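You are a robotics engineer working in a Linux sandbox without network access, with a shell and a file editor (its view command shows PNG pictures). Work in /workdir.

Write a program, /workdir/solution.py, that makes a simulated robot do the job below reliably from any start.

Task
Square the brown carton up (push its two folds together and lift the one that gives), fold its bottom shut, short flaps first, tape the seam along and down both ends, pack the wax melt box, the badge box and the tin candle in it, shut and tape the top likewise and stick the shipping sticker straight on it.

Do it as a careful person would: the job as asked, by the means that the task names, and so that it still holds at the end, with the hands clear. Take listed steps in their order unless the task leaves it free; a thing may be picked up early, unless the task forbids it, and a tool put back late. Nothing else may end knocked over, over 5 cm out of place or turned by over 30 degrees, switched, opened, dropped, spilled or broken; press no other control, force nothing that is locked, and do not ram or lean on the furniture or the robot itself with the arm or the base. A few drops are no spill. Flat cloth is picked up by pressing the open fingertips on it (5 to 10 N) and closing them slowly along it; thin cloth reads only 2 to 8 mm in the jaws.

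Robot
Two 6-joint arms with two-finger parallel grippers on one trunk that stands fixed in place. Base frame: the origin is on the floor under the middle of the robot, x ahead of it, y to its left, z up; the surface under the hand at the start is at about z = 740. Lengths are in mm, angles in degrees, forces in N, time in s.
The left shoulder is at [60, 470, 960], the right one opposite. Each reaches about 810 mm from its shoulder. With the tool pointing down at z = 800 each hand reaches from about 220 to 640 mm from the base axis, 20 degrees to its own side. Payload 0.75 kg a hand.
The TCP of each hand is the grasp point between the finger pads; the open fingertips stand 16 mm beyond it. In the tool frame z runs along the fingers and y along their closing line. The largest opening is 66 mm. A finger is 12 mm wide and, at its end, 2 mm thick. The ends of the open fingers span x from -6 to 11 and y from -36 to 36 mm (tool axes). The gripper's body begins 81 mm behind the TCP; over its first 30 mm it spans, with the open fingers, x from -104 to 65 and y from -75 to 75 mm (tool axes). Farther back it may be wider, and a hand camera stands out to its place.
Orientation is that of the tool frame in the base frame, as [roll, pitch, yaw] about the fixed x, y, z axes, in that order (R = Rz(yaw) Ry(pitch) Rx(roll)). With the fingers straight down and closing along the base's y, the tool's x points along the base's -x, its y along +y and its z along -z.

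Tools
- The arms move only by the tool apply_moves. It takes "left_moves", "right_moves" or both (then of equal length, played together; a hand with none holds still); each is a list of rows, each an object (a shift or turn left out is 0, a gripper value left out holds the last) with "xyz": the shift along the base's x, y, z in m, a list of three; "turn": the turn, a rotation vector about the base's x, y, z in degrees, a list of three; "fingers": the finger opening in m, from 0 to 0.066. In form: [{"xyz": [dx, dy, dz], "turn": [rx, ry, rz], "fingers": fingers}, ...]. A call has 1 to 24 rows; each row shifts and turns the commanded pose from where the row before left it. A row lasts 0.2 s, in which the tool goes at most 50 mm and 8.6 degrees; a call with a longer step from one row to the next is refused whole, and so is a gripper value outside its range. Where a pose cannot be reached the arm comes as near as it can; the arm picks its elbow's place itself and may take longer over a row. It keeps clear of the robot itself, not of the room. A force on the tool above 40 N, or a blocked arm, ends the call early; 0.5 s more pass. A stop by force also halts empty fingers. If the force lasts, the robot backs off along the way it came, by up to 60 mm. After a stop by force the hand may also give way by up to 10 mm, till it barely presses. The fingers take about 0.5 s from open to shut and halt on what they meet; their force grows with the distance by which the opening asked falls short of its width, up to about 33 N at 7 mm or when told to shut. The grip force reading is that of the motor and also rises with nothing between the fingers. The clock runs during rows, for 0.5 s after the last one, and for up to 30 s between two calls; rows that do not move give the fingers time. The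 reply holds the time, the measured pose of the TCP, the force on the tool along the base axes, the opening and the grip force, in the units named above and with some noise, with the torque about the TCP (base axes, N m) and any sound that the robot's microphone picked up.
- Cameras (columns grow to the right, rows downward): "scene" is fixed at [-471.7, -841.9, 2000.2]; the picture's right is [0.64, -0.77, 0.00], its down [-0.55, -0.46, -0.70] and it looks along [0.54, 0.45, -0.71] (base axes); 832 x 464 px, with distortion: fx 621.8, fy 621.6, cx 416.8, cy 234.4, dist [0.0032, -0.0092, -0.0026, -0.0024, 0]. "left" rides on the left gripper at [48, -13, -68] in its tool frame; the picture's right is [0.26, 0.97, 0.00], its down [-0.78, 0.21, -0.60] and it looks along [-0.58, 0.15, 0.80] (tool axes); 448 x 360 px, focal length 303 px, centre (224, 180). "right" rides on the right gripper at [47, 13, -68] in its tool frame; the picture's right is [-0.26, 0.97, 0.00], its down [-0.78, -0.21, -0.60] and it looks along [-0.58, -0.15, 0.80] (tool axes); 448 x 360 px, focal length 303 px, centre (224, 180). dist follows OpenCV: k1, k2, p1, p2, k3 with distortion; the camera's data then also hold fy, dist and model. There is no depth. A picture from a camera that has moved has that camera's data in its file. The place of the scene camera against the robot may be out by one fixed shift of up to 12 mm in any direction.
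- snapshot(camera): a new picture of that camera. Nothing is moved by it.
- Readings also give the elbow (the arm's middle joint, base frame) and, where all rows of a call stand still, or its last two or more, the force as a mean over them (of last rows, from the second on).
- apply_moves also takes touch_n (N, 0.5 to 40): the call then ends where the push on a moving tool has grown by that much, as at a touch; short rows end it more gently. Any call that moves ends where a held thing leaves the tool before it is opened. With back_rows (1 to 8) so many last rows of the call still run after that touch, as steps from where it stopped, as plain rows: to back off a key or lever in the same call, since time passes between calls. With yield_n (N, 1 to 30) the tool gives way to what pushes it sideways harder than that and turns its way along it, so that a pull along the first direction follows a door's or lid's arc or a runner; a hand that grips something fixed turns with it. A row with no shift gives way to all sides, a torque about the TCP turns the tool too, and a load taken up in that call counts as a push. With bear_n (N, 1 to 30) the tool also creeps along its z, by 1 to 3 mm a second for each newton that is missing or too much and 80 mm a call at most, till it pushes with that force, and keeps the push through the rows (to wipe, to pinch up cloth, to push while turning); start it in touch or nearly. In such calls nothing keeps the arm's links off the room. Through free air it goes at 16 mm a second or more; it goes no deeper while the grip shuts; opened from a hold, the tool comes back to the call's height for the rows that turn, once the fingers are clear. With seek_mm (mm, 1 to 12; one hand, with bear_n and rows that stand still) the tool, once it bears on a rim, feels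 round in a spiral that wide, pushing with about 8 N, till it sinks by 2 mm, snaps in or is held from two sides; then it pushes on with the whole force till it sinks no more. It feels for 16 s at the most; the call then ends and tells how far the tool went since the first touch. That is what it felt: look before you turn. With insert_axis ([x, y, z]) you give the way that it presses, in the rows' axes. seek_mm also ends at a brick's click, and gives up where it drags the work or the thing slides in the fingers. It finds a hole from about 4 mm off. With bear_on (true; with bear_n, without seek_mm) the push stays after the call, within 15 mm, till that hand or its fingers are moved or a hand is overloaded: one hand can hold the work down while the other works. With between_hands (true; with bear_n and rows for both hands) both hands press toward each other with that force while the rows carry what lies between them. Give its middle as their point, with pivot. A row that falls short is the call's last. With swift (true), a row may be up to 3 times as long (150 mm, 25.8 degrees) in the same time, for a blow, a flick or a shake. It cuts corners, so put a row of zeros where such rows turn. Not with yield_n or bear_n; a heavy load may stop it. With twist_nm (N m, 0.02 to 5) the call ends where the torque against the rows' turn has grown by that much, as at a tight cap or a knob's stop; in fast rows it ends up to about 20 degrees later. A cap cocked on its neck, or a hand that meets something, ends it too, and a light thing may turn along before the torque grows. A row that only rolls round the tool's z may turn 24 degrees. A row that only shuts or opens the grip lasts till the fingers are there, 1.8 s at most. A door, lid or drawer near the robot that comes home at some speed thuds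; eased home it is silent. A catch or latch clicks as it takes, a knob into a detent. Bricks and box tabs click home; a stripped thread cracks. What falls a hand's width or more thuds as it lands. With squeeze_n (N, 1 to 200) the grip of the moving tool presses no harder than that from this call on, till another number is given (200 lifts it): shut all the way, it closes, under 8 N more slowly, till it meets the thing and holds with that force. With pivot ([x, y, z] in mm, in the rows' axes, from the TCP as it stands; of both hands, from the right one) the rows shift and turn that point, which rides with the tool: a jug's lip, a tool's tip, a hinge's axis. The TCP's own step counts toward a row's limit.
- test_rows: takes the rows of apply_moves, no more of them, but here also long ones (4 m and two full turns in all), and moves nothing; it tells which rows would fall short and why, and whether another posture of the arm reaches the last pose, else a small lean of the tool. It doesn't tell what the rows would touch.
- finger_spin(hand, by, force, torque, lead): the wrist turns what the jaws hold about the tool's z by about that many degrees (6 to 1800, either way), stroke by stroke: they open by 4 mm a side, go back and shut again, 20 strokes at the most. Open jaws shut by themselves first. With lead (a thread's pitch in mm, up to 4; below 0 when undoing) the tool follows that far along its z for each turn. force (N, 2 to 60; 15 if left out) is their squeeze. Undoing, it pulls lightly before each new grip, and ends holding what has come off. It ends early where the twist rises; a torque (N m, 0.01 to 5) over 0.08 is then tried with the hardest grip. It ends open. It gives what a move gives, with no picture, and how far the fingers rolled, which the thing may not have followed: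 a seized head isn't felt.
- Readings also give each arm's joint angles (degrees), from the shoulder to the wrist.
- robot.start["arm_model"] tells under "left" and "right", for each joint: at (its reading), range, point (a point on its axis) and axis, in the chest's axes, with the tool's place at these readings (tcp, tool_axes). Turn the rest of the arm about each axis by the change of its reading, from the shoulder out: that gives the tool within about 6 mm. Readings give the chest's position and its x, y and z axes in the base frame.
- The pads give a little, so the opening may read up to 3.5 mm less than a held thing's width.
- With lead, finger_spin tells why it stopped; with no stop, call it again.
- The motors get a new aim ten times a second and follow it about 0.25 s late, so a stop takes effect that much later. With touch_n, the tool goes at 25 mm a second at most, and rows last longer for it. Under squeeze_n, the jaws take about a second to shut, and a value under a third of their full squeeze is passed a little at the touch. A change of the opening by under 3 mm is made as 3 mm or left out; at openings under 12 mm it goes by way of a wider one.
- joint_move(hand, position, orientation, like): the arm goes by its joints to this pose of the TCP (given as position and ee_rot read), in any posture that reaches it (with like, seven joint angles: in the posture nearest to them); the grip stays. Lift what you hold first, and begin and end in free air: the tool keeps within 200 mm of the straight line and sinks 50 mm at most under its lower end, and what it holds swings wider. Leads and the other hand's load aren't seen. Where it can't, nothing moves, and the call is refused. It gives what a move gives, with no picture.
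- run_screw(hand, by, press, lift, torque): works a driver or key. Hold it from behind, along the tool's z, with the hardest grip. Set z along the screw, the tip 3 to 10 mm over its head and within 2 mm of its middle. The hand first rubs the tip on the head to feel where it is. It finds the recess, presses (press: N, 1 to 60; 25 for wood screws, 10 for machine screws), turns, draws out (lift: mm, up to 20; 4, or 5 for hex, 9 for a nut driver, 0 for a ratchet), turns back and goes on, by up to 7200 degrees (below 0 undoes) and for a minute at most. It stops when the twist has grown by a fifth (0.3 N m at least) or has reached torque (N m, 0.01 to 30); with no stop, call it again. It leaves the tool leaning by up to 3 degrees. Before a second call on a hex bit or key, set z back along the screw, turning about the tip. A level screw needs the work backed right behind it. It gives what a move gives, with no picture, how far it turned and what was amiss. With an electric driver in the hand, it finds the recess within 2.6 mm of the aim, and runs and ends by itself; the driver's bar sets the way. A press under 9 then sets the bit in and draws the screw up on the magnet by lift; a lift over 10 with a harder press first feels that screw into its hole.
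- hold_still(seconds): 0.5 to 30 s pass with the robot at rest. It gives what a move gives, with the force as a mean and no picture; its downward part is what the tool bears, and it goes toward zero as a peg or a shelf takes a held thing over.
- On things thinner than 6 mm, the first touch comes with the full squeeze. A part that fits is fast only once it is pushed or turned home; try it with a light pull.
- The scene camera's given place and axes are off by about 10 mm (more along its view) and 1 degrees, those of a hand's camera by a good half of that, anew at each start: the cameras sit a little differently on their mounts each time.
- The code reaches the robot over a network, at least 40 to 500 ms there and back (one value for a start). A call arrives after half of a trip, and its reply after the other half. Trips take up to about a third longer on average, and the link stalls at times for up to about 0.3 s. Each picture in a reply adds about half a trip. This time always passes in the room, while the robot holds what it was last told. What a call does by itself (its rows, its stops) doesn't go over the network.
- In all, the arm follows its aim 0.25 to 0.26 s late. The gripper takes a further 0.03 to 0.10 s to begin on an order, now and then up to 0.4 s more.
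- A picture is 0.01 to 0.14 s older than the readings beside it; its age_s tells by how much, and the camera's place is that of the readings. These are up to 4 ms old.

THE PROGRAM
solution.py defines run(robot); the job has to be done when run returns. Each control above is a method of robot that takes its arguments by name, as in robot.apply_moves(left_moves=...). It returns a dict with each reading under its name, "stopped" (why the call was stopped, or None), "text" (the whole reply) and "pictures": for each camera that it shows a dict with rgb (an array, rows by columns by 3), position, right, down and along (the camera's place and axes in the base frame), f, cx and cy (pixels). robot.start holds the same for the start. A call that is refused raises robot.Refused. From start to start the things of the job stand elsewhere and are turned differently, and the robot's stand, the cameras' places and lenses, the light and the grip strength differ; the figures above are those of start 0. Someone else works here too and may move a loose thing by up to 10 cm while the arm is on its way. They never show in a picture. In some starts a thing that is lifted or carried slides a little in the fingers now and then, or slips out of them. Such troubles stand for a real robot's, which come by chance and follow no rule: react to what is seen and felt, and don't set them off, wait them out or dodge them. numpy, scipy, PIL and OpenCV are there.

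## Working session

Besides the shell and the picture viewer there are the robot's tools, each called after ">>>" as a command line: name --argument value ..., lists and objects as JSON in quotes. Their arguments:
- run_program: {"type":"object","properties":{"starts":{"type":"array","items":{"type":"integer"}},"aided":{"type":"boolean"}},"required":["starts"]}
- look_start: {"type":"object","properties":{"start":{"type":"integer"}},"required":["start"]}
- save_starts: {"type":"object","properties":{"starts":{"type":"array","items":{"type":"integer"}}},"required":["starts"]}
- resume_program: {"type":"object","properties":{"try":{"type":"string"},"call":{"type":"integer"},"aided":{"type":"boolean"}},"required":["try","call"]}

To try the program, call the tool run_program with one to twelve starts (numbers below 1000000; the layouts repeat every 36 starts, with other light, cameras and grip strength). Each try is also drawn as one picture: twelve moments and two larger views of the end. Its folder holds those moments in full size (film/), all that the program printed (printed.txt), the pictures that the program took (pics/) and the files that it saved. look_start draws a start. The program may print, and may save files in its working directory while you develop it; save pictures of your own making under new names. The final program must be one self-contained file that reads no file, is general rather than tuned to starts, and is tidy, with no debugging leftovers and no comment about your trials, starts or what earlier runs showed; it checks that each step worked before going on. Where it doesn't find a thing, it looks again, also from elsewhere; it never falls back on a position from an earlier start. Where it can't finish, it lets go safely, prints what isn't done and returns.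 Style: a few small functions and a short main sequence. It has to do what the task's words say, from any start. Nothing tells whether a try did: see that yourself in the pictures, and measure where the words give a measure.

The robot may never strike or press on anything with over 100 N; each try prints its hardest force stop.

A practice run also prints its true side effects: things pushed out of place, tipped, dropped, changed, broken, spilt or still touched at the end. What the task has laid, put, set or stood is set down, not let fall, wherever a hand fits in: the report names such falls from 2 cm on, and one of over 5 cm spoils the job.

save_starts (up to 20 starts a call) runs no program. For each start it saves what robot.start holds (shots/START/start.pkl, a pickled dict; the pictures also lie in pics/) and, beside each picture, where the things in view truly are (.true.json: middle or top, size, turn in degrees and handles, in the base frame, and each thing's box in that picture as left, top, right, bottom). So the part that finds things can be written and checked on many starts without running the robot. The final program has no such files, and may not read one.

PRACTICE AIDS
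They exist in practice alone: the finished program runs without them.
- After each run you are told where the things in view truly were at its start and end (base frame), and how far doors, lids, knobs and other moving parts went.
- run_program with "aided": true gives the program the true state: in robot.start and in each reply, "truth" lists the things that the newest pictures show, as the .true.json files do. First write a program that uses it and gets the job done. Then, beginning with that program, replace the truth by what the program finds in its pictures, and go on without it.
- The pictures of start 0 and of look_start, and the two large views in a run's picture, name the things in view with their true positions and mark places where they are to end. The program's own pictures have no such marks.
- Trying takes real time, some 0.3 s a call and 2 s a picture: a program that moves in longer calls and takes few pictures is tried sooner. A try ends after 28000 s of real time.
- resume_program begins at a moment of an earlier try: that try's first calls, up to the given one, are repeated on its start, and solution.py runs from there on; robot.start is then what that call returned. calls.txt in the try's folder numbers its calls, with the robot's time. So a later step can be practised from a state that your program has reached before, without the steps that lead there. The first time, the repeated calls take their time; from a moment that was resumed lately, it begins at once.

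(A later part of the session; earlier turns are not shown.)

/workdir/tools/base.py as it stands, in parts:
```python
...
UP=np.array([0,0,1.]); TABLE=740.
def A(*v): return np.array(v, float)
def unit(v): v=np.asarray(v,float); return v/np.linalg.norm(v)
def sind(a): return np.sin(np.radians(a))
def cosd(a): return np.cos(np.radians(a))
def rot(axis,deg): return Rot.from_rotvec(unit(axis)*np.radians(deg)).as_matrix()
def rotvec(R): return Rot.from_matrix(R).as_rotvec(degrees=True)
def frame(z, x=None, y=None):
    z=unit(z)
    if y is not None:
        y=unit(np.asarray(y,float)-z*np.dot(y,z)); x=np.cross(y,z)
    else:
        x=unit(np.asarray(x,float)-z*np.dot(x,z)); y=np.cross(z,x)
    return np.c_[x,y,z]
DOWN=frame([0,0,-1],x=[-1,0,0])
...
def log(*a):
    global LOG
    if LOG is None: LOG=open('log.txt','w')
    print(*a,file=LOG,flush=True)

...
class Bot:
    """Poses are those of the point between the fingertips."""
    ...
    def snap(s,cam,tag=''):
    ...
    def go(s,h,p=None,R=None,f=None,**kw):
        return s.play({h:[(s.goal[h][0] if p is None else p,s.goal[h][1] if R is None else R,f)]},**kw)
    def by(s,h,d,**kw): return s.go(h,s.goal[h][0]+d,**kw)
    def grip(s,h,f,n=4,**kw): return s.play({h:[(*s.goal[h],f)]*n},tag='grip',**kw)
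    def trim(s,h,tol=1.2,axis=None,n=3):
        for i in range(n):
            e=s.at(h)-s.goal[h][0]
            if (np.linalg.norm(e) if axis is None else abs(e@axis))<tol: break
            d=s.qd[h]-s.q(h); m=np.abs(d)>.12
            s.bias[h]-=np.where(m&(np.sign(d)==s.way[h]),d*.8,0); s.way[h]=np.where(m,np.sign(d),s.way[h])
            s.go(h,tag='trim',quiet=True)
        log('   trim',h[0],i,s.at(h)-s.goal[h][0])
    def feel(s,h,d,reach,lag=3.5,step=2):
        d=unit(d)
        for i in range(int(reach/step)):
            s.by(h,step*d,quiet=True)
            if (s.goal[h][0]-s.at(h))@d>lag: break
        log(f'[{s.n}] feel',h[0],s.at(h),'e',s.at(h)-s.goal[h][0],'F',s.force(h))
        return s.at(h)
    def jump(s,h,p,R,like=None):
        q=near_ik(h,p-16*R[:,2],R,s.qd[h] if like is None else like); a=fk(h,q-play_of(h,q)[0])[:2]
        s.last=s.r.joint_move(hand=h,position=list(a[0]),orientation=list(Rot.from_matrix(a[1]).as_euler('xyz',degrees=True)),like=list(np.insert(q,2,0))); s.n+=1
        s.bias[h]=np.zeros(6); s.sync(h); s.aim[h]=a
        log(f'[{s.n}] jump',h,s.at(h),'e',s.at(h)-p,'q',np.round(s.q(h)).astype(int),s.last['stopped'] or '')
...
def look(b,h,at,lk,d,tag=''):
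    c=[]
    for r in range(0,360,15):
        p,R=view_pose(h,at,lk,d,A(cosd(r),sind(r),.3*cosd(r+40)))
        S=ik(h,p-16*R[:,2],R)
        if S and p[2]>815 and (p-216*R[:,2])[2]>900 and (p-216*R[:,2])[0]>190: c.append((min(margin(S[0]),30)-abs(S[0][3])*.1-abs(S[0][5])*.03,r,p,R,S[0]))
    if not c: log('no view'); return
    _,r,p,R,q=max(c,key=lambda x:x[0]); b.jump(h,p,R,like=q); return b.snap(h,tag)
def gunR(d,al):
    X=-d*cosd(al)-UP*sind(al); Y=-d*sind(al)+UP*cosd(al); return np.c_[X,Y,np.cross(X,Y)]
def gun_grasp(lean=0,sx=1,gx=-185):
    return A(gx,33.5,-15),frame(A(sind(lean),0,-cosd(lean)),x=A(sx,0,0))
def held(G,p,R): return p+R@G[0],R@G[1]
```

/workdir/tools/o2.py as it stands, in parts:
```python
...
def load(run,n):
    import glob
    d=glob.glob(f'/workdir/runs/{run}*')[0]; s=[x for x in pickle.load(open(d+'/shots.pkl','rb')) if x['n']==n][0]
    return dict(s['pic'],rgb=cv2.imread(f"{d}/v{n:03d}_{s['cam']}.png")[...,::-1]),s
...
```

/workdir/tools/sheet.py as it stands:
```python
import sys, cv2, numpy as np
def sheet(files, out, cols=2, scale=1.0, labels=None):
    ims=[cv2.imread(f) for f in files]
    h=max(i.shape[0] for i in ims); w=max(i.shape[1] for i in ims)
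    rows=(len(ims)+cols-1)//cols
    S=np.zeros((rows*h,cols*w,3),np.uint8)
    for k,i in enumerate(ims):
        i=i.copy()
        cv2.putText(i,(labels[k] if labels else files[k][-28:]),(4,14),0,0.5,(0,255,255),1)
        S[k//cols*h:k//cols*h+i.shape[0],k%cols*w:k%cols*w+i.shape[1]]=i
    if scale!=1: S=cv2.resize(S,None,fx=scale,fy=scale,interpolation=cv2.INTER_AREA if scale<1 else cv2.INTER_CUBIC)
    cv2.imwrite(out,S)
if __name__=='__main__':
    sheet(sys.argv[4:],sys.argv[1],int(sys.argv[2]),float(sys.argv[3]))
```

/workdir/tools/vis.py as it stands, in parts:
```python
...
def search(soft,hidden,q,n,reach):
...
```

```bash
cd /workdir; cat > tools/e11.py <<'EOF'
def gunlog(b):
    t=b.T['red tape gun']; log('   gun',t['centre'],t['yaw'],t['tilt'],t['handles'],[ (k,v) for k,v in t.items() if k not in('name','centre','size','yaw','tilt','foot_top_z','handles','box')], [n for n in b.T if 'tape' in n])
def run(robot):
    b=Bot(robot)
    b.jump('left',A(330,300,1000),DOWN)
    Rg=rot(UP,10); o=A(483,-416,769)+Rg@A(141.5,-50.5,0); G=gun_grasp(0,-1)
    p,R=held(G,o,Rg)
    b.jump('right',p+150*UP,R)
    b.go('right',p+45*UP,R,50,free=True); b.trim('right')
    b.snap('right')
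    b.go('right',p,R,50,free=True); b.trim('right')
    b.grip('right',0,6); b.snap('right'); gunlog(b)
    b.by('right',100*UP,step=15,tag='lift'); b.snap('right'); gunlog(b)
    d=A(-1,0,0)
    b.by('right',100*UP,free=True)
    b.go('right',*held(G,A(540,-200,850),gunR(d,80)),free=True,tag='upright'); b.trim('right')
    b.snap('right'); gunlog(b)
    b.jump('left',A(440,60,900),frame(A(.2,-1,-.7),x=A(0,0,1))); b.snap('left'); b.snap('scene')
    z=A(.2,-.5,-1)
    b.go('left',A(469,10,790),frame(z,x=A(0,0,1)),0,free=True); b.go('left',A(469,10,760),free=True); b.feel('left',-UP,30,lag=6)
    b.go('right',*held(G,A(540,-200,780),gunR(d,80)),free=True)
    b.feel('right',-UP,40)
    b.snap('right'); gunlog(b); b.snap('left')
    for i in range(4):
        b.by('right',30*d,step=10,tag='roll')
    b.snap('right'); gunlog(b); b.snap('left'); b.snap('scene')
EOF
cat tools/base.py tools/e11.py > solution.py
```

```text
(no output)
```

>>> resume_program --try "017_start33" --call 1 --aided true

```text
start 33: the program ran to its end; ended at 48 s after 56 calls; force stops 0; side effects: order carton left is still touched; order gun is still touched; picture: runs/020_start33/film.png
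truly, at the start (base frame, mm): brown carton middle [469.0, -5.0, 742.0], turned -90.0 degrees; wax melt box middle [469.0, 180.0, 756.0], turned 0.0 degrees; brown carton inside top [424.0, -5.0, 818.0], turned -90.0 degrees; badge box middle [612.0, 133.0, 754.0], turned 179.0 degrees; tin candle middle [457.0, 272.0, 758.0], turned 40.0 degrees; shipping sticker middle [554.0, 290.0, 815.0], turned -90.0 degrees; brown carton front bottom flap middle [380.0, -5.0, 742.0], turned to 0.0 degrees (shut 90.0, open 0.0); brown carton back bottom flap middle [380.0, -155.0, 751.0], turned to 0.0 degrees (shut 90.0, open 0.0); brown carton left bottom flap middle [384.0, 25.0, 748.0], turned to 0.0 degrees (shut 90.0, open 0.0); label feeder middle [580.0, 290.0, 777.0], turned -90.0 degrees; brown carton right bottom flap middle [384.0, -185.0, 744.0], turned to -0.0 degrees (shut 90.0, open 0.0); brown carton left wall middle [469.0, 25.0, 748.0], turned to 2.0 degrees (shut 90.0, open 0.0); brown carton back wall middle [469.0, -155.0, 751.0], turned to 178.0 degrees (shut 90.0, open 0.0); brown carton right wall middle [469.0, -185.0, 744.0], turned to 2.0 degrees (shut 90.0, open 0.0); brown carton left top flap middle [554.0, 25.0, 748.0], turned to 0.0 degrees (shut 90.0, open 0.0); brown carton front top flap middle [558.0, -5.0, 742.0], turned to 0.0 degrees (shut 90.0, open 0.0)
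truly, at the end (base frame, mm): wax melt box middle [469.0, 180.0, 756.0], turned 0.0 degrees; brown carton inside top [428.0, -9.0, 818.0], turned -91.0 degrees; badge box middle [612.0, 133.0, 754.0], turned 179.0 degrees; tin candle middle [457.0, 272.0, 758.0], turned 40.0 degrees; shipping sticker middle [554.0, 290.0, 815.0], turned -90.0 degrees; brown carton left wall middle [473.0, 21.0, 748.0], turned to 2.0 degrees (shut 90.0, open 0.0); red tape gun middle [454.0, -202.0, 913.0], turned 24.0 degrees; brown carton left bottom flap middle [388.0, 22.0, 748.0], turned to 0.0 degrees (shut 90.0, open 0.0); brown carton left top flap middle [557.0, 20.0, 748.0], turned to 0.0 degrees (shut 90.0, open 0.0); brown carton front bottom flap middle [383.0, -8.0, 742.0], turned to 0.0 degrees (shut 90.0, open 0.0); brown carton front top flap middle [561.0, -10.0, 742.0], turned to 0.0 degrees (shut 90.0, open 0.0); brown carton back wall middle [471.0, -159.0, 751.0], turned to 178.0 degrees (shut 90.0, open 0.0); brown carton back bottom flap middle [382.0, -158.0, 751.0], turned to 0.0 degrees (shut 90.0, open 0.0); brown carton back top flap middle [560.0, -160.0, 751.0], turned to 0.5 degrees (shut 90.0, open 0.0); brown carton right wall middle [471.0, -189.0, 744.0], turned to 2.0 degrees (shut 90.0, open 0.0); brown carton right bottom flap middle [386.0, -188.0, 744.0], turned to -0.0 degrees (shut 90.0, open 0.0)
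truly, parts that move: brown carton front bottom flap turns from 90 (shut) to 0 (open) degrees: 0 at the start, 0 to 0 on the way, 0 at the end; brown carton back bottom flap turns from 90 (shut) to 0 (open) degrees: 0 at the start, 0 to 0 on the way, 0 at the end; brown carton left bottom flap turns from 90 (shut) to 0 (open) degrees: 0 at the start, 0 to 0 on the way, 0 at the end; brown carton right bottom flap turns from 90 (shut) to 0 (open) degrees: -0 at the start, -0 to -0 on the way, -0 at the end; brown carton left wall turns from 90 (shut) to 0 (open) degrees: 2 at the start, 2 to 2 on the way, 2 at the end; brown carton back wall turns from 90 (shut) to 0 (open) degrees: 178 at the start, 178 to 178 on the way, 178 at the end; brown carton right wall turns from 90 (shut) to 0 (open) degrees: 2 at the start, 2 to 2 on the way, 2 at the end; brown carton left top flap turns from 90 (shut) to 0 (open) degrees: 0 at the start, 0 to 0 on the way, 0 at the end
```

```bash
cd /workdir; tools/lg | grep -v snap | cut -c1-250; python3 tools/show.py - 4 420 all
```

```text
[1] jump left [331. 298.8 999.6] e [1. -1.2 -0.4] q [32 -7 106 0 81 32] 
[2] jump right [444.6 -439.5 901.9] e [1.5 0.8 -2.1] q [5 11 104 0 66 -5] 
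[3] r [442.4 -439.7 801.2] e [-0.7 0.6 2.2] F [1 0 1] op 49.9 q [5 21 112 0 47 -5]
 trim r 2 [2.4 -1.2 0.1]
[8] r [444.7 -441.8 755.4] e [1.6 -1.5 1.4] F [1 0 1] op 49.9 q [4 27 113 0 40 -6]
 trim r 2 [0.8 1.4 0.3]
[12] grip r [445.1 -438.9 754.3] e [2. 1.4 0.3] F [2 0 0] op 21.9 q [5 27 112 0 40 -6]
 gun [483.0, -415.0, 769.0] 9.0 0 [[394.0, -448.0, 769.0]] [] ['red tape gun']
[14] lift r [439.9 -439.2 848.4] e [-3.2 1.1 -5.6] F [1 0 -7] op 21.6 q [5 15 109 0 56 -5]
 gun [479.0, -416.0, 861.0] 8.0 4 [[389.0, -447.0, 866.0]] [] ['red tape gun']
[16] r [438.8 -439.5 949.1] e [-4.3 0.8 -4.9] F [1 1 -6] op 21.6 q [5 7 100 0 74 -5]
[17] upright r [542.7 -181.7 1029.4] e [1.9 3.3 -8.6] F [6 1 -5] op 21.6 q [8 35 81 92 82 54]
 trim r 2 [0.1 -0.7 -1.1]
 gun [568.0, -203.0, 1004.0] 28.0 95 [[537.0, -210.0, 1093.0]] [] ['red tape gun']
[22] jump left [439.2 62.5 905.1] e [-0.8 2.5 5.1] q [34 24 103 81 36 72] 
[25] l [466.3 11.6 791.4] e [-2.7 1.6 1.4] F [-4 2 1] op 0.0 q [45 45 74 19 36 144]
[26] l [466.8 12.3 754.9] e [-2.2 2.3 -5.1] F [-3 3 0] op 0.0 q [45 50 73 20 33 142]
[33] feel l [472.3 6.8 753.5] e [3.3 -3.2 7.5] F [-3.4 4. 6.5]
[34] r [541. -186.3 968.8] e [0.1 -1.3 0.8] F [0 0 -4] op 21.6 q [8 41 85 95 84 43]
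[47] feel r [540.1 -186.7 945.9] e [-0.7 -1.7 3.9] F [-0.4 -1.1 -1.7]
 gun [568.0, -203.0, 913.0] 27.0 95 [[537.0, -210.0, 1002.0]] [] ['red tape gun']
[50] roll r [511.5 -187.5 946.4] e [0.6 -2.5 4.4] F [4 1 -6] op 21.6 q [8 40 94 96 84 36]
[51] roll r [482.4 -187. 946.5] e [1.5 -2. 4.5] F [3 1 -6] op 21.6 q [9 36 102 97 84 31]
[52] roll r [452.7 -185.8 947. ] e [1.9 -0.8 5. ] F [4 1 -6] op 21.6 q [10 32 109 99 84 27]
[53] roll r [424.1 -186. 947.1] e [3.2 -1. 5.1] F [2 1 -4] op 21.6 q [11 29 116 100 84 23]
 gun [454.0, -202.0, 913.0] 24.0 95 [[421.0, -209.0, 1002.0]] [] ['red tape gun']
```

View /workdir/view/a.png

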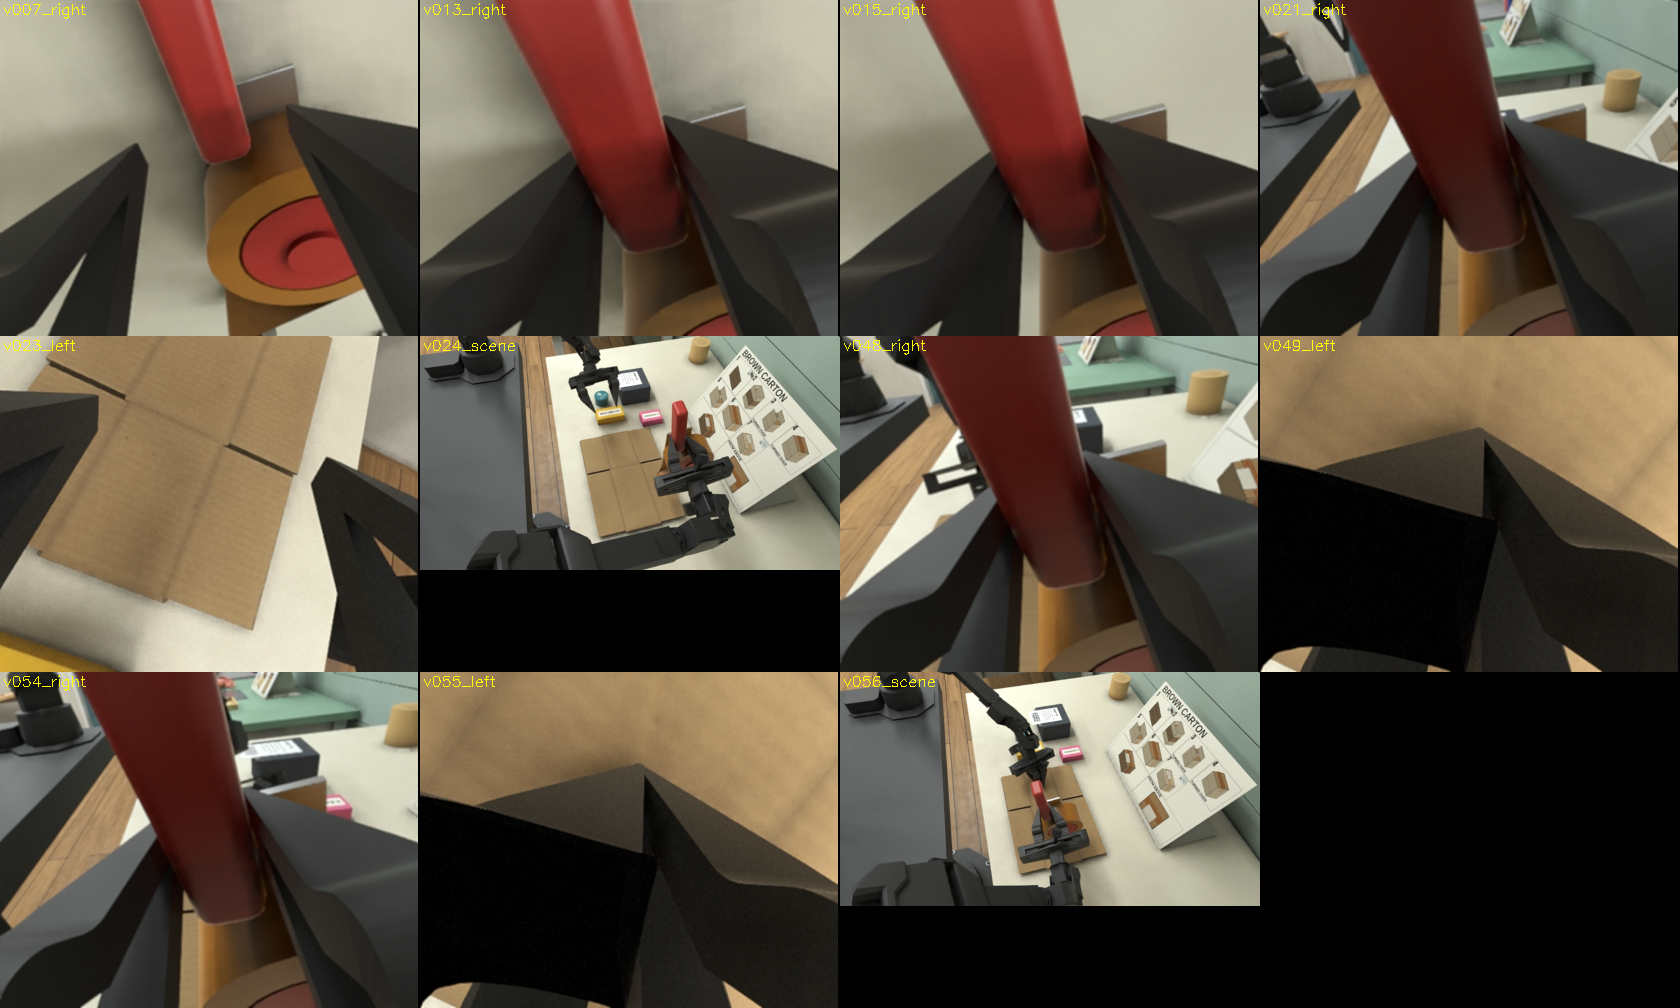

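```bash
cd /workdir; cat > tools/e12.py <<'EOF'
def gunlog(b):
    t=b.T['red tape gun']; log('   gun',t['centre'],t['yaw'],t['tilt'],t['handles'],[n for n in b.T if 'tape' in n])
def run(robot):
    b=Bot(robot); G=gun_grasp(0,-1); d=A(-1,0,0)
    b.by('left',120*UP)
    look(b,'left',A(470,-200,790),A(0,-1,-.7),300); gunlog(b)
    p=A(420,-200,757)
    b.go('right',*held(G,p,gunR(d,80)))
    b.by('right',-3*UP); b.by('right',30*d,step=10); b.snap('left'); b.snap('scene')
    p=A(390,-200,756)
    for al in (100,120,135,145):
        b.go('right',*held(G,p,gunR(d,al)),tag=f'al{al}',turn=3); b.snap('left'); gunlog(b)
    b.by('right',30*UP,step=10); b.snap('left')
    b.by('right',50*UP,step=10); b.snap('left'); b.snap('scene')
EOF
cat tools/base.py tools/e12.py > solution.py
```

```text
(no output)
```

>>> resume_program --try "020_start33" --call 56 --aided true

```text
start 33: the program ran to its end; ended at 66 s after 21 calls; force stops 0; side effects: order gun is still touched; picture: runs/021_start33/film.png
truly, at the start (base frame, mm): brown carton middle [469.0, -5.0, 742.0], turned -90.0 degrees; wax melt box middle [469.0, 180.0, 756.0], turned 0.0 degrees; brown carton inside top [424.0, -5.0, 818.0], turned -90.0 degrees; badge box middle [612.0, 133.0, 754.0], turned 179.0 degrees; tin candle middle [457.0, 272.0, 758.0], turned 40.0 degrees; shipping sticker middle [554.0, 290.0, 815.0], turned -90.0 degrees; brown carton front bottom flap middle [380.0, -5.0, 742.0], turned to 0.0 degrees (shut 90.0, open 0.0); brown carton back bottom flap middle [380.0, -155.0, 751.0], turned to 0.0 degrees (shut 90.0, open 0.0); brown carton left bottom flap middle [384.0, 25.0, 748.0], turned to 0.0 degrees (shut 90.0, open 0.0); label feeder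 middle [580.0, 290.0, 777.0], turned -90.0 degrees; brown carton right bottom flap middle [384.0, -185.0, 744.0], turned to -0.0 degrees (shut 90.0, open 0.0); brown carton left wall middle [469.0, 25.0, 748.0], turned to 2.0 degrees (shut 90.0, open 0.0); brown carton back wall middle [469.0, -155.0, 751.0], turned to 178.0 degrees (shut 90.0, open 0.0); brown carton right wall middle [469.0, -185.0, 744.0], turned to 2.0 degrees (shut 90.0, open 0.0); brown carton left top flap middle [554.0, 25.0, 748.0], turned to 0.0 degrees (shut 90.0, open 0.0); brown carton front top flap middle [558.0, -5.0, 742.0], turned to 0.0 degrees (shut 90.0, open 0.0)
truly, at the end (base frame, mm): wax melt box middle [469.0, 180.0, 756.0], turned 0.0 degrees; brown carton inside top [426.0, -8.0, 818.0], turned -90.0 degrees; badge box middle [612.0, 133.0, 754.0], turned 179.0 degrees; tin candle middle [457.0, 272.0, 758.0], turned 40.0 degrees; shipping sticker middle [554.0, 290.0, 815.0], turned -90.0 degrees; red tape gun middle [536.0, -201.0, 881.0], turned 177.0 degrees; brown carton back top flap middle [560.0, -158.0, 751.0], turned to 0.4 degrees (shut 90.0, open 0.0); brown carton right top flap middle [556.0, -188.0, 744.0], turned to 0.0 degrees (shut 90.0, open 0.0); brown carton left wall middle [471.0, 22.0, 748.0], turned to 2.0 degrees (shut 90.0, open 0.0); brown carton back wall middle [471.0, -158.0, 751.0], turned to 178.0 degrees (shut 90.0, open 0.0); brown carton right wall middle [471.0, -188.0, 744.0], turned to 2.0 degrees (shut 90.0, open 0.0); brown carton left bottom flap middle [386.0, 22.0, 748.0], turned to 0.0 degrees (shut 90.0, open 0.0); brown carton front bottom flap middle [382.0, -9.0, 742.0], turned to 0.0 degrees (shut 90.0, open 0.0);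 brown carton left top flap middle [555.0, 22.0, 748.0], turned to 0.0 degrees (shut 90.0, open 0.0); brown carton front top flap middle [560.0, -8.0, 742.0], turned to 0.0 degrees (shut 90.0, open 0.0); brown carton back bottom flap middle [382.0, -158.0, 751.0], turned to 0.0 degrees (shut 90.0, open 0.0)
truly, parts that move: brown carton front bottom flap turns from 90 (shut) to 0 (open) degrees: 0 at the start, 0 to 0 on the way, 0 at the end; brown carton back bottom flap turns from 90 (shut) to 0 (open) degrees: 0 at the start, 0 to 0 on the way, 0 at the end; brown carton left bottom flap turns from 90 (shut) to 0 (open) degrees: 0 at the start, 0 to 0 on the way, 0 at the end; brown carton right bottom flap turns from 90 (shut) to 0 (open) degrees: -0 at the start, -0 to -0 on the way, 0 at the end; brown carton left wall turns from 90 (shut) to 0 (open) degrees: 2 at the start, 2 to 2 on the way, 2 at the end; brown carton back wall turns from 90 (shut) to 0 (open) degrees: 178 at the start, 178 to 178 on the way, 178 at the end; brown carton right wall turns from 90 (shut) to 0 (open) degrees: 2 at the start, 2 to 2 on the way, 2 at the end; brown carton left top flap turns from 90 (shut) to 0 (open) degrees: 0 at the start, 0 to 0 on the way, 0 at the end
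```

```bash
cd /workdir; tools/lg | grep -v snap | cut -c1-250; python3 tools/show.py - 4 448 left
```

```text
[1] l [469. 8.3 860. ] e [-4. 2.3 -13.5] F [0 0 -2] op 0.0 q [45 40 69 16 46 148]
[2] jump left [451.9 -41. 908.5] e [-1. 3.7 -13.6] q [54 39 65 -8 44 -77] 
 gun [453.0, -202.0, 913.0] 24.0 95 [[421.0, -208.0, 1002.0]] ['red tape gun']
[4] r [418.9 -184.1 946.6] e [-1.9 0.9 1.6] F [4 1 -6] op 21.6 q [11 29 117 99 84 23]
[5] r [418.4 -184.3 944.8] e [-2.4 0.7 2.8] F [-1 0 -2] op 21.6 q [11 29 117 99 84 23]
[6] r [389.2 -183.7 945. ] e [-1.7 1.3 3. ] F [3 0 -6] op 21.6 q [12 26 124 100 84 20]
[9] al100 r [449.2 -183.9 935. ] e [-5.9 1.1 2.7] F [-2 0 -2] op 21.6 q [10 34 110 98 84 45]
 gun [465.0, -200.0, 895.0] 156.0 94 [[465.0, -207.0, 990.0]] ['red tape gun']
[11] al120 r [505.4 -183.1 901.1] e [-6.1 1.9 1.7] F [-3 -1 -2] op 21.6 q [9 45 94 97 84 69]
 gun [505.0, -199.0, 861.0] 171.0 94 [[537.0, -206.0, 951.0]] ['red tape gun']
[13] al135 r [540.3 -183.5 873. ] e [-4.2 1.5 9.9] F [-4 -1 5] op 21.6 q [8 54 83 97 84 88]
 gun [528.0, -199.0, 837.0] 173.0 94 [[583.0, -207.0, 914.0]] ['red tape gun']
[15] al145 r [565.5 -183.8 864.1] e [4.7 1.2 29.5] F [1 2 17] op 21.6 q [8 59 75 98 85 101]
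 gun [545.0, -200.0, 832.0] 174.0 93 [[613.0, -208.0, 897.0]] ['red tape gun']
[17] r [556.9 -182.6 865.2] e [-3.9 2.4 0.5] F [5 1 -6] op 21.6 q [8 57 77 96 84 99]
[19] r [555.5 -183.3 913.3] e [-5.3 1.7 -1.4] F [4 1 -7] op 21.6 q [8 50 80 95 83 103]
```

View /workdir/view/a.png

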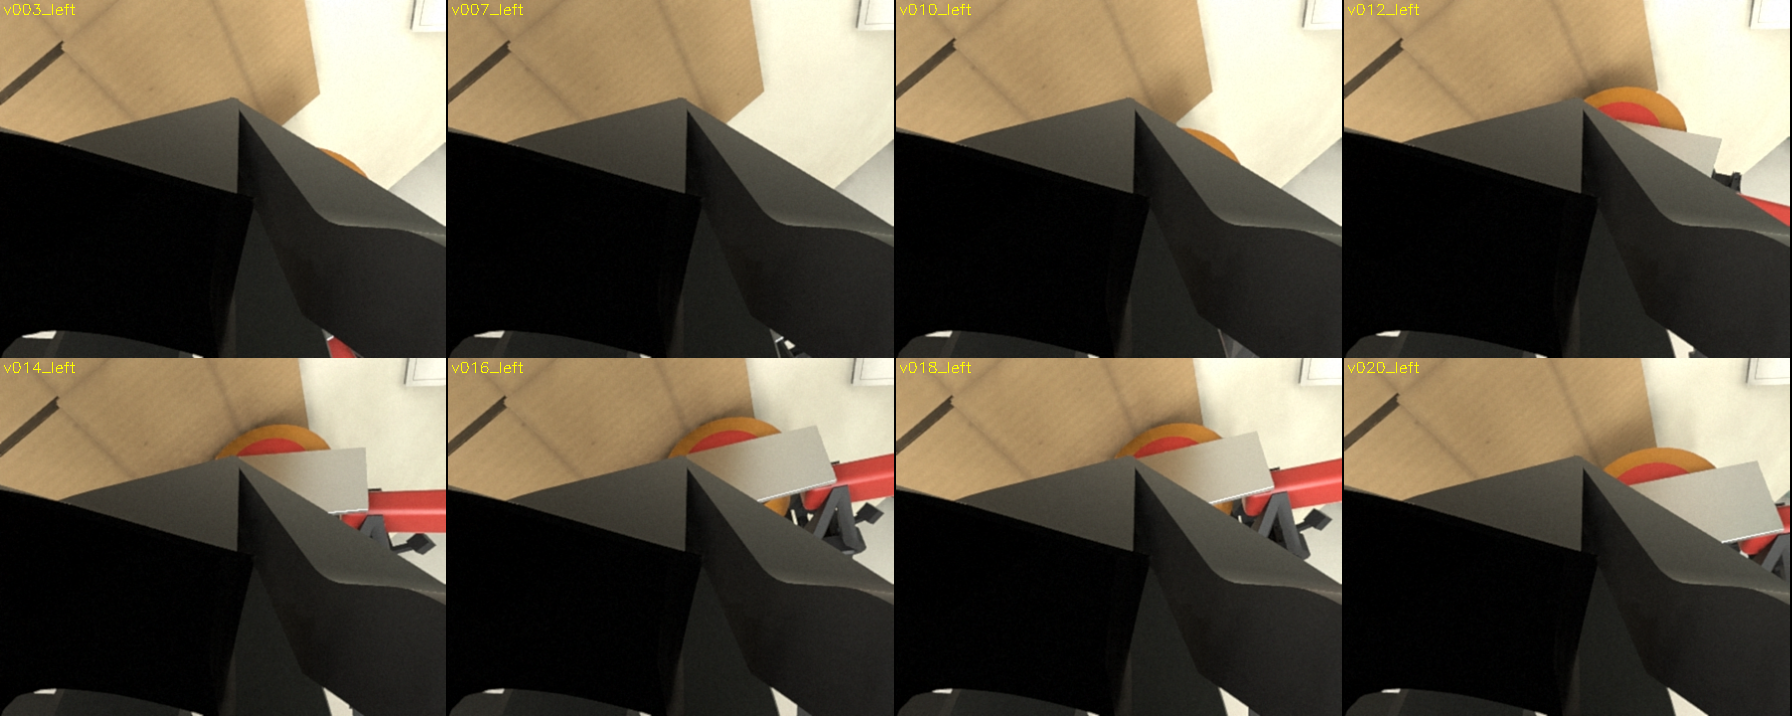

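```bash
cd /workdir; python3 - <<'EOF'
import cv2,numpy as np
a=cv2.imread('runs/021_start33/v008_scene.png')[130:464,280:620]; b=cv2.imread('runs/021_start33/v021_scene.png')[130:464,280:620]
cv2.imwrite('view/a.png',cv2.resize(np.hstack([a,b]),None,fx=2,fy=2,interpolation=cv2.INTER_CUBIC))
EOF
```

```text
(no output)
```

View /workdir/view/a.png

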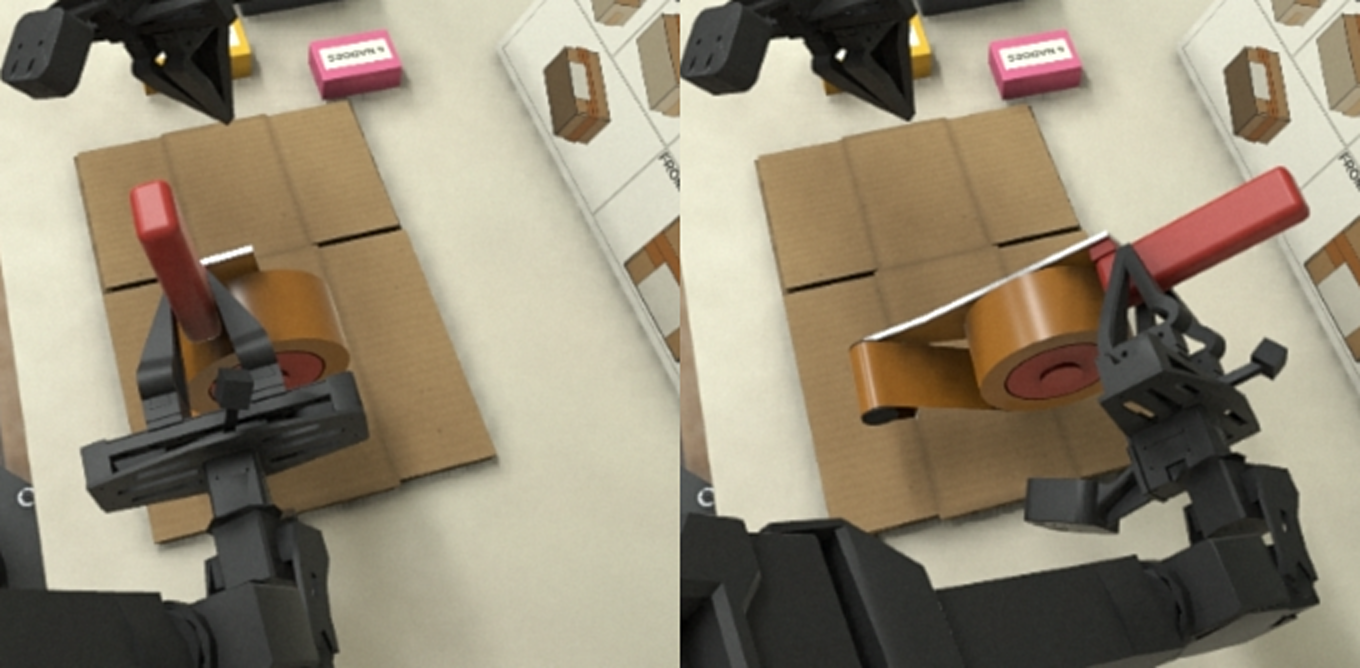

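```bash
cd /workdir
cat > tools/layouts.py <<'EOF'
import json,glob,numpy as np,cv2
def truth(s):
    T={}
    for f in glob.glob(f'/workdir/shots/{s}/pics/*.true.json'):
        d=json.load(open(f))
        for t in (d if isinstance(d,list) else d.get('things',d)): T[t['name']]=t
    return T
if __name__=='__main__':
  ims=[]; k=.2
  for s in range(36):
    T=truth(s); im=np.full((135,270,3),255,np.uint8); px=lambda P:np.int32([( (470-p[1])*k,(800-p[0])*k) for p in P])
    cv2.line(im,*map(tuple,px([(170,470),(170,-870)])),(0,0,0)); cv2.circle(im,tuple(px([(400,0)])[0]),2,(0,0,255),-1)
    for n,col in (('brown carton',(60,120,180)),('wax melt box',(0,200,220)),('badge box',(180,80,255)),('tin candle',(160,160,0)),('label feeder',(120,0,0)),('red tape gun',(0,0,220))):
        t=T.get(n)
        if not t: continue
        a=np.radians(t['yaw']); u=np.array([np.cos(a),np.sin(a)]); v=np.array([-u[1],u[0]]); c=np.array(t['centre'][:2]); L,W=t['size'][:2]
        if n=='brown carton': c=c+75*u; L,W=360,252
        cv2.polylines(im,[px([c+u*L/2*i+v*W/2*j for i,j in((1,1),(1,-1),(-1,-1),(-1,1))])],True,col,1,cv2.LINE_AA)
    cv2.putText(im,str(s),(2,12),0,.45,(0,0,0)); cv2.rectangle(im,(0,0),(269,134),(200,200,200)); ims.append(im)
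  cv2.imwrite('/workdir/view/a.png',np.vstack([np.hstack(ims[i:i+6]) for i in range(0,36,6)]))
EOF
python3 tools/layouts.py
```

```text
(no output)
```

View /workdir/view/a.png

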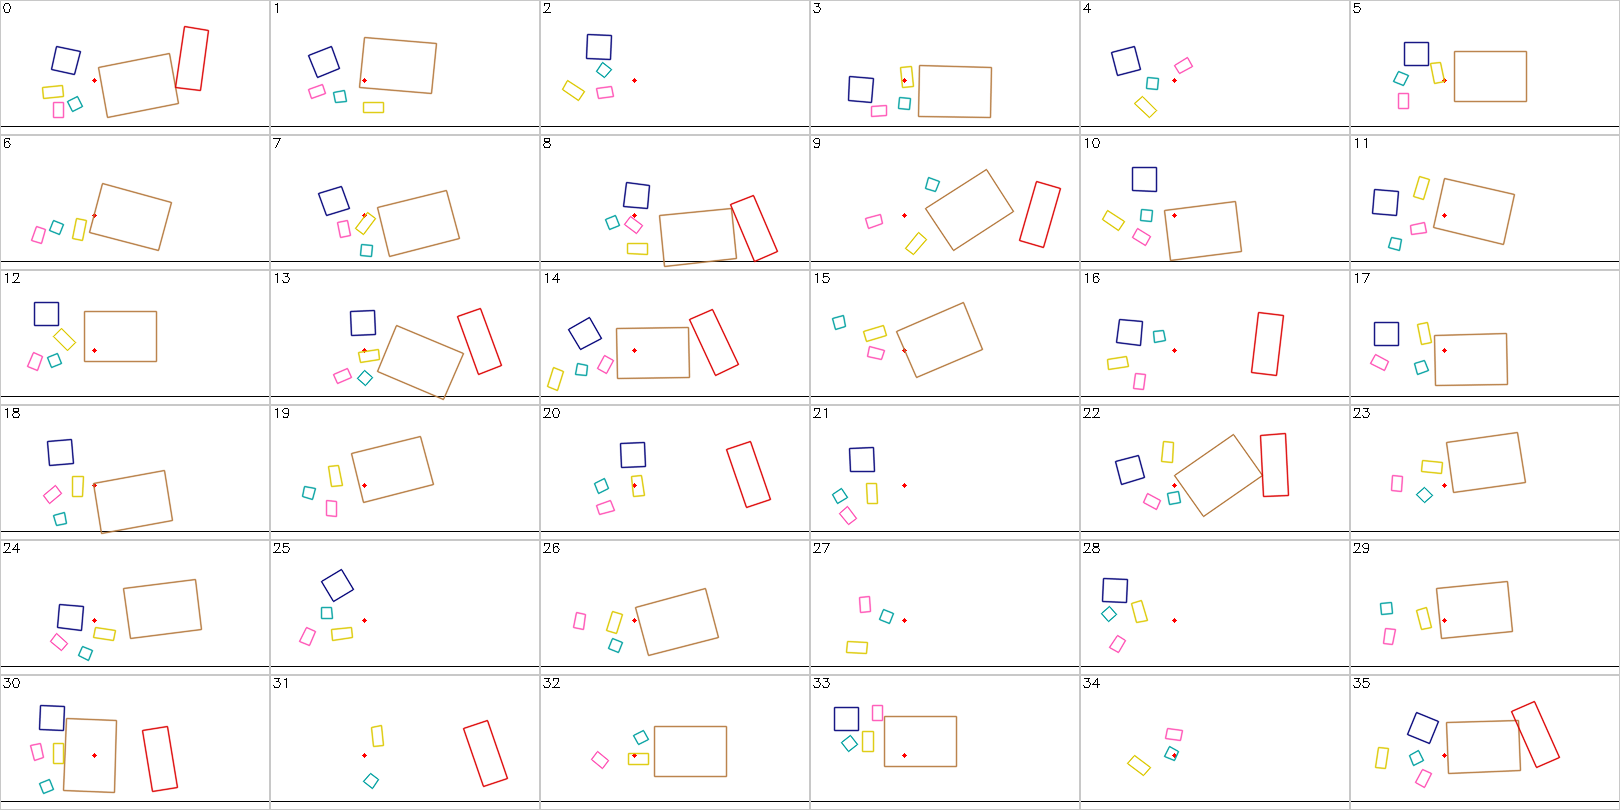

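```bash
cd /workdir
cat > tools/e13.py <<'EOF'
def run(robot):
    b=Bot(robot)
    b.jump('left',A(330,380,1000),DOWN); b.jump('right',A(400,-300,1000),DOWN)
    def test(h,p,R,tag):
        a=b.aim[h]; p=p-16*R[:,2]
        rows=[{'xyz':list((p-a[0])/1000),'turn':list(rotvec(R@a[1].T))}]+[{'xyz':[-.015,0,0]}]*20
        t=robot.test_rows(**{h+'_moves':rows})['text']
        import re
        m=re.search(r'rows? (\d+)',t)
        if tag=='first': log(t[:700])
        k=int(m.group(1))-1 if m else None
        log(tag,h,'first bad tip x',None if k is None else round((p+16*R[:,2])[0]-15*k),'wrist',None if k is None else np.round(p-200*R[:,2]-A(15*k,0,0)), 'body' if 'body' in t else t[:80])
    test('right',A(400,-100,745),DOWN,'first')
    for y in (-400,-200,-50):
        for z in (745,850): test('right',A(400,y,z),DOWN,f'down y{y} z{z}')
        test('right',A(400,y,745),rot(UP,90)@DOWN,f'down90 y{y}')
        test('right',A(400,y,745),rot(UP,-170)@DOWN,f'down180 y{y}')
    for z in (820,860,900,950,1000):
        test('right',A(400,-100,z),frame(A(0,1,0),x=A(-1,0,.1)),f'+y z{z}')
        test('right',A(400,-100,z),frame(A(0,1,0),x=UP),f'+y blockdown z{z}')
    for z in (900,950,1000,1100): test('right',A(520,-100,z),frame(A(1,0,0),x=UP),f'+x z{z}')
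    for l in (25,45):
        for y in (100,-100): test('left',A(440,y,745),frame(A(sind(l),-.3,-cosd(l)),x=A(0,1,0)),f'lean{l} y{y}')
EOF
cat tools/base.py tools/e13.py > solution.py
```

```text
(no output)
```

>>> resume_program --try "017_start33" --call 1

```text
start 33: the program ran to its end; ended at 4 s after 33 calls; force stops 0; side effects: none; picture: runs/022_start33/film.png
truly, at the start (base frame, mm): brown carton middle [469.0, -5.0, 742.0], turned -90.0 degrees; wax melt box middle [469.0, 180.0, 756.0], turned 0.0 degrees; brown carton inside top [424.0, -5.0, 818.0], turned -90.0 degrees; badge box middle [612.0, 133.0, 754.0], turned 179.0 degrees; tin candle middle [457.0, 272.0, 758.0], turned 40.0 degrees; shipping sticker middle [554.0, 290.0, 815.0], turned -90.0 degrees; brown carton front bottom flap middle [380.0, -5.0, 742.0], turned to 0.0 degrees (shut 90.0, open 0.0); brown carton back bottom flap middle [380.0, -155.0, 751.0], turned to 0.0 degrees (shut 90.0, open 0.0); brown carton left bottom flap middle [384.0, 25.0, 748.0], turned to 0.0 degrees (shut 90.0, open 0.0); label feeder middle [580.0, 290.0, 777.0], turned -90.0 degrees; brown carton right bottom flap middle [384.0, -185.0, 744.0], turned to -0.0 degrees (shut 90.0, open 0.0); brown carton left wall middle [469.0, 25.0, 748.0], turned to 2.0 degrees (shut 90.0, open 0.0); brown carton back wall middle [469.0, -155.0, 751.0], turned to 178.0 degrees (shut 90.0, open 0.0); brown carton right wall middle [469.0, -185.0, 744.0], turned to 2.0 degrees (shut 90.0, open 0.0); brown carton left top flap middle [554.0, 25.0, 748.0], turned to 0.0 degrees (shut 90.0, open 0.0); brown carton front top flap middle [558.0, -5.0, 742.0], turned to 0.0 degrees (shut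 90.0, open 0.0)
truly, at the end (base frame, mm): brown carton middle [469.0, -5.0, 742.0], turned -90.0 degrees; wax melt box middle [469.0, 180.0, 756.0], turned 0.0 degrees; badge box middle [612.0, 133.0, 754.0], turned 179.0 degrees; tin candle middle [457.0, 272.0, 758.0], turned 40.0 degrees; shipping sticker middle [554.0, 290.0, 815.0], turned -90.0 degrees; red tape gun middle [483.0, -416.0, 769.0], turned 10.0 degrees; brown carton right bottom flap middle [384.0, -185.0, 744.0], turned to -0.0 degrees (shut 90.0, open 0.0); brown carton back bottom flap middle [380.0, -155.0, 751.0], turned to 0.0 degrees (shut 90.0, open 0.0); brown carton right wall middle [469.0, -185.0, 744.0], turned to 2.0 degrees (shut 90.0, open 0.0); brown carton back wall middle [469.0, -155.0, 751.0], turned to 178.0 degrees (shut 90.0, open 0.0); brown carton right top flap middle [554.0, -185.0, 744.0], turned to -0.0 degrees (shut 90.0, open 0.0); brown carton back top flap middle [558.0, -155.0, 751.0], turned to 0.0 degrees (shut 90.0, open 0.0); label feeder middle [580.0, 290.0, 777.0], turned -90.0 degrees; brown carton front bottom flap middle [380.0, -5.0, 742.0], turned to 0.0 degrees (shut 90.0, open 0.0); brown carton left bottom flap middle [384.0, 25.0, 748.0], turned to 0.0 degrees (shut 90.0, open 0.0); brown carton left wall middle [469.0, 25.0, 748.0], turned to 2.0 degrees (shut 90.0, open 0.0)
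truly, parts that move: brown carton front bottom flap turns from 90 (shut) to 0 (open) degrees: 0 at the start, 0 to 0 on the way, 0 at the end; brown carton back bottom flap turns from 90 (shut) to 0 (open) degrees: 0 at the start, 0 to 0 on the way, 0 at the end; brown carton left bottom flap turns from 90 (shut) to 0 (open) degrees: 0 at the start, 0 to 0 on the way, 0 at the end; brown carton right bottom flap turns from 90 (shut) to 0 (open) degrees: -0 at the start, -0 to -0 on the way, -0 at the end; brown carton left wall turns from 90 (shut) to 0 (open) degrees: 2 at the start, 2 to 2 on the way, 2 at the end; brown carton back wall turns from 90 (shut) to 0 (open) degrees: 178 at the start, 178 to 178 on the way, 178 at the end; brown carton right wall turns from 90 (shut) to 0 (open) degrees: 2 at the start, 2 to 2 on the way, 2 at the end; brown carton left top flap turns from 90 (shut) to 0 (open) degrees: 0 at the start, 0 to 0 on the way, 0 at the end
```

```bash
cd /workdir; tools/lg | grep -v snap | cut -c1-750
```

```text
[1] jump left [331.6 379. 1000.1] e [1.6 -1. 0.1] q [19 -13 112 0 81 18] 
[2] jump right [401.3 -299.1 998.3] e [1.3 0.9 -1.7] q [27 5 93 0 83 27] 
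right hand would fall short: row 13, 14, 15, 16, 17, 18, 19, 20, 21 (row 13: the arm would meet the robot's body; short by 15.0 mm and 0.0 degrees; no clear posture reaches the last pose from here)
first right first bad tip x 220 wrist [220. -100. 961.] body
down y-400 z745 right first bad tip x 220 wrist [220. -400. 961.] body
down y-400 z850 right first bad tip x 175 wrist [175. -400. 1066.] body
down90 y-400 right first bad tip x 235 wrist [235. -400. 961.] body
down180 y-400 right first bad tip x 400 wrist [400. -400. 961.] right hand would fall short: row 1, 2, 3, 4, 5, 6, 7, 8, 9, 10, 11, 12, 13, 14, 
down y-200 z745 right first bad tip x 220 wrist [220. -200. 961.] body
down y-200 z850 right first bad tip x None wrist None every row is in reach
down90 y-200 right first bad tip x 235 wrist [235. -200. 961.] body
down180 y-200 right first bad tip x 400 wrist [400. -200. 961.] right hand would fall short: row 1, 2, 3, 4, 5, 6, 7, 8, 9, 10, 11, 12, 13, 14, 
down y-50 z745 right first bad tip x 220 wrist [220. -50. 961.] body
down y-50 z850 right first bad tip x None wrist None every row is in reach
down90 y-50 right first bad tip x 235 wrist [235. -50. 961.] body
down180 y-50 right first bad tip x 400 wrist [400. -50. 961.] right hand would fall short: row 1, 2, 3, 4, 5, 6, 7, 8, 9, 10, 11, 12, 13, 14, 
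+y z820 right first bad tip x 220 wrist [220. -316. 820.] body
+y blockdown z820 right first bad tip x 235 wrist [235. -316. 820.] body
+y z860 right first bad tip x 205 wrist [205. -316. 860.] body
+y blockdown z860 right first bad tip x 235 wrist [235. -316. 860.] body
+y z900 right first bad tip x 190 wrist [190. -316. 900.] body
+y blockdown z900 right first bad tip x 190 wrist [190. -316. 900.] body
+y z950 right first bad tip x None wrist None every row is in reach
+y blockdown z950 right first bad tip x 175 wrist [175. -316. 950.] body
+y z1000 right first bad tip x None wrist None every row is in reach
+y blockdown z1000 right first bad tip x None wrist None every row is in reach
+x z900 right first bad tip x 520 wrist [304. -100. 900.] right hand would fall short: row 1, 2, 3, 4, 5, 6, 7, 8, 9, 10, 11, 12, 13, 14, 
+x z950 right first bad tip x 520 wrist [304. -100. 950.] right hand would fall short: row 1, 2, 3, 4, 5, 6, 7, 8, 9, 10, 11, 12, 13, 14, 
+x z1000 right first bad tip x 520 wrist [304. -100. 1000.] right hand would fall short: row 1, 2, 3, 4, 5, 6, 7, 8, 9, 10, 11, 12, 13, 14, 
+x z1100 right first bad tip x 520 wrist [304. -100. 1100.] right hand would fall short: row 1, 2, 3, 4, 5, 6, 7, 8, 9, 10, 11, 12, 13, 14, 
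lean25 y100 left first bad tip x 290 wrist [203. 162. 933.] body
lean25 y-100 left first bad tip x 290 wrist [203. -38. 933.] body
lean45 y100 left first bad tip x 305 wrist [159. 162. 891.] body
lean45 y-100 left first bad tip x 305 wrist [159. -38. 891.] body
```

```bash
cd /workdir
cat >> tools/base.py <<'EOF'
def truth_box(b,snap='scene',tag=''):
    """body frame of the carton: origin in the middle of the front wall's inner face; axes u,v,n"""
    b.T={}; b.snap(snap,tag); T=b.T
    th=[T[n]['now'] if n!='back wall' else 180-T[n]['now'] for n in ('left wall','right wall','back wall') if n in T][0]
    e=A(cosd(th),0,sind(th)); H=[A(-105,0,0),A(105,0,0),A(105,0,0)+150*e,A(-105,0,0)+150*e]; M=[];W=[]; fl={}
    for k,n in enumerate(['front','right','back','left']):
        d=unit(H[(k+1)%4]-H[k]); c=(H[k]+H[(k+1)%4])/2+1.75*np.cross([0,1,0],d); key='brown carton' if k==0 else n+' wall'
        if key in T: M.append(c); W.append(T[key]['centre'])
        for end,sg in (('top',1),('bottom',-1)):
            t=T.get(f'{n} {end} flap')
            if t: M.append(c+sg*A(0,(51,47)[k%2],0)); W.append(t['pivot']); fl[n+' '+end]=t['now']
    M=np.array(M);W=np.array(W); R=Rot.align_vectors(W-W.mean(0),M-M.mean(0))[0].as_matrix(); o=W.mean(0)-R@M.mean(0)
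    c=o+R@(75*e)
    log('   box o',o,'c',c,'u az %.1f'%np.degrees(np.arctan2(R[1,0],R[0,0])),'uz %.2f vz %.2f'%(R[2,0],R[2,1]),'th',th)
    return dict(o=o,R=R,th=th,c=c,flaps=fl)
def az(a): return A(cosd(a),sind(a),0)
EOF
cat > tools/e14.py <<'EOF'
def run(robot):
    b=Bot(robot)
    b.jump('left',A(330,380,1000),DOWN)
    B=truth_box(b); P=lambda *a:B['o']+B['R']@A(*a); u=B['R'][:,0]
    R=frame(-UP,y=-u)
    b.go('right',P(105,-40,60),R,66,free=True); b.go('right',P(105,-40,22),free=True)
    b.feel('right',-UP,30,lag=4)
    truth_box(b)
    b.by('right',A(-40,-50,0),step=15); truth_box(b)
    b.go('right',R=rot(UP,-20)@R,turn=4); truth_box(b)
    b.go('right',R=rot(UP,15)@R,turn=4); truth_box(b)
    b.go('right',b.goal['right'][0]+A(20,30,0),R,turn=4); truth_box(b)
    b.by('right',40*UP); B=truth_box(b); u=B['R'][:,0]
    R=frame(-UP,y=-u)
    b.go('right',P(75,0,22),R,free=True); b.feel('right',-UP,30,lag=4)
    b.by('right',A(-30,-40,0),step=15); truth_box(b)
    b.go('right',R=rot(UP,-20)@R,turn=4); truth_box(b)
    b.by('right',40*UP)
EOF
cat tools/base.py tools/e14.py > solution.py
```

```text
(no output)
```

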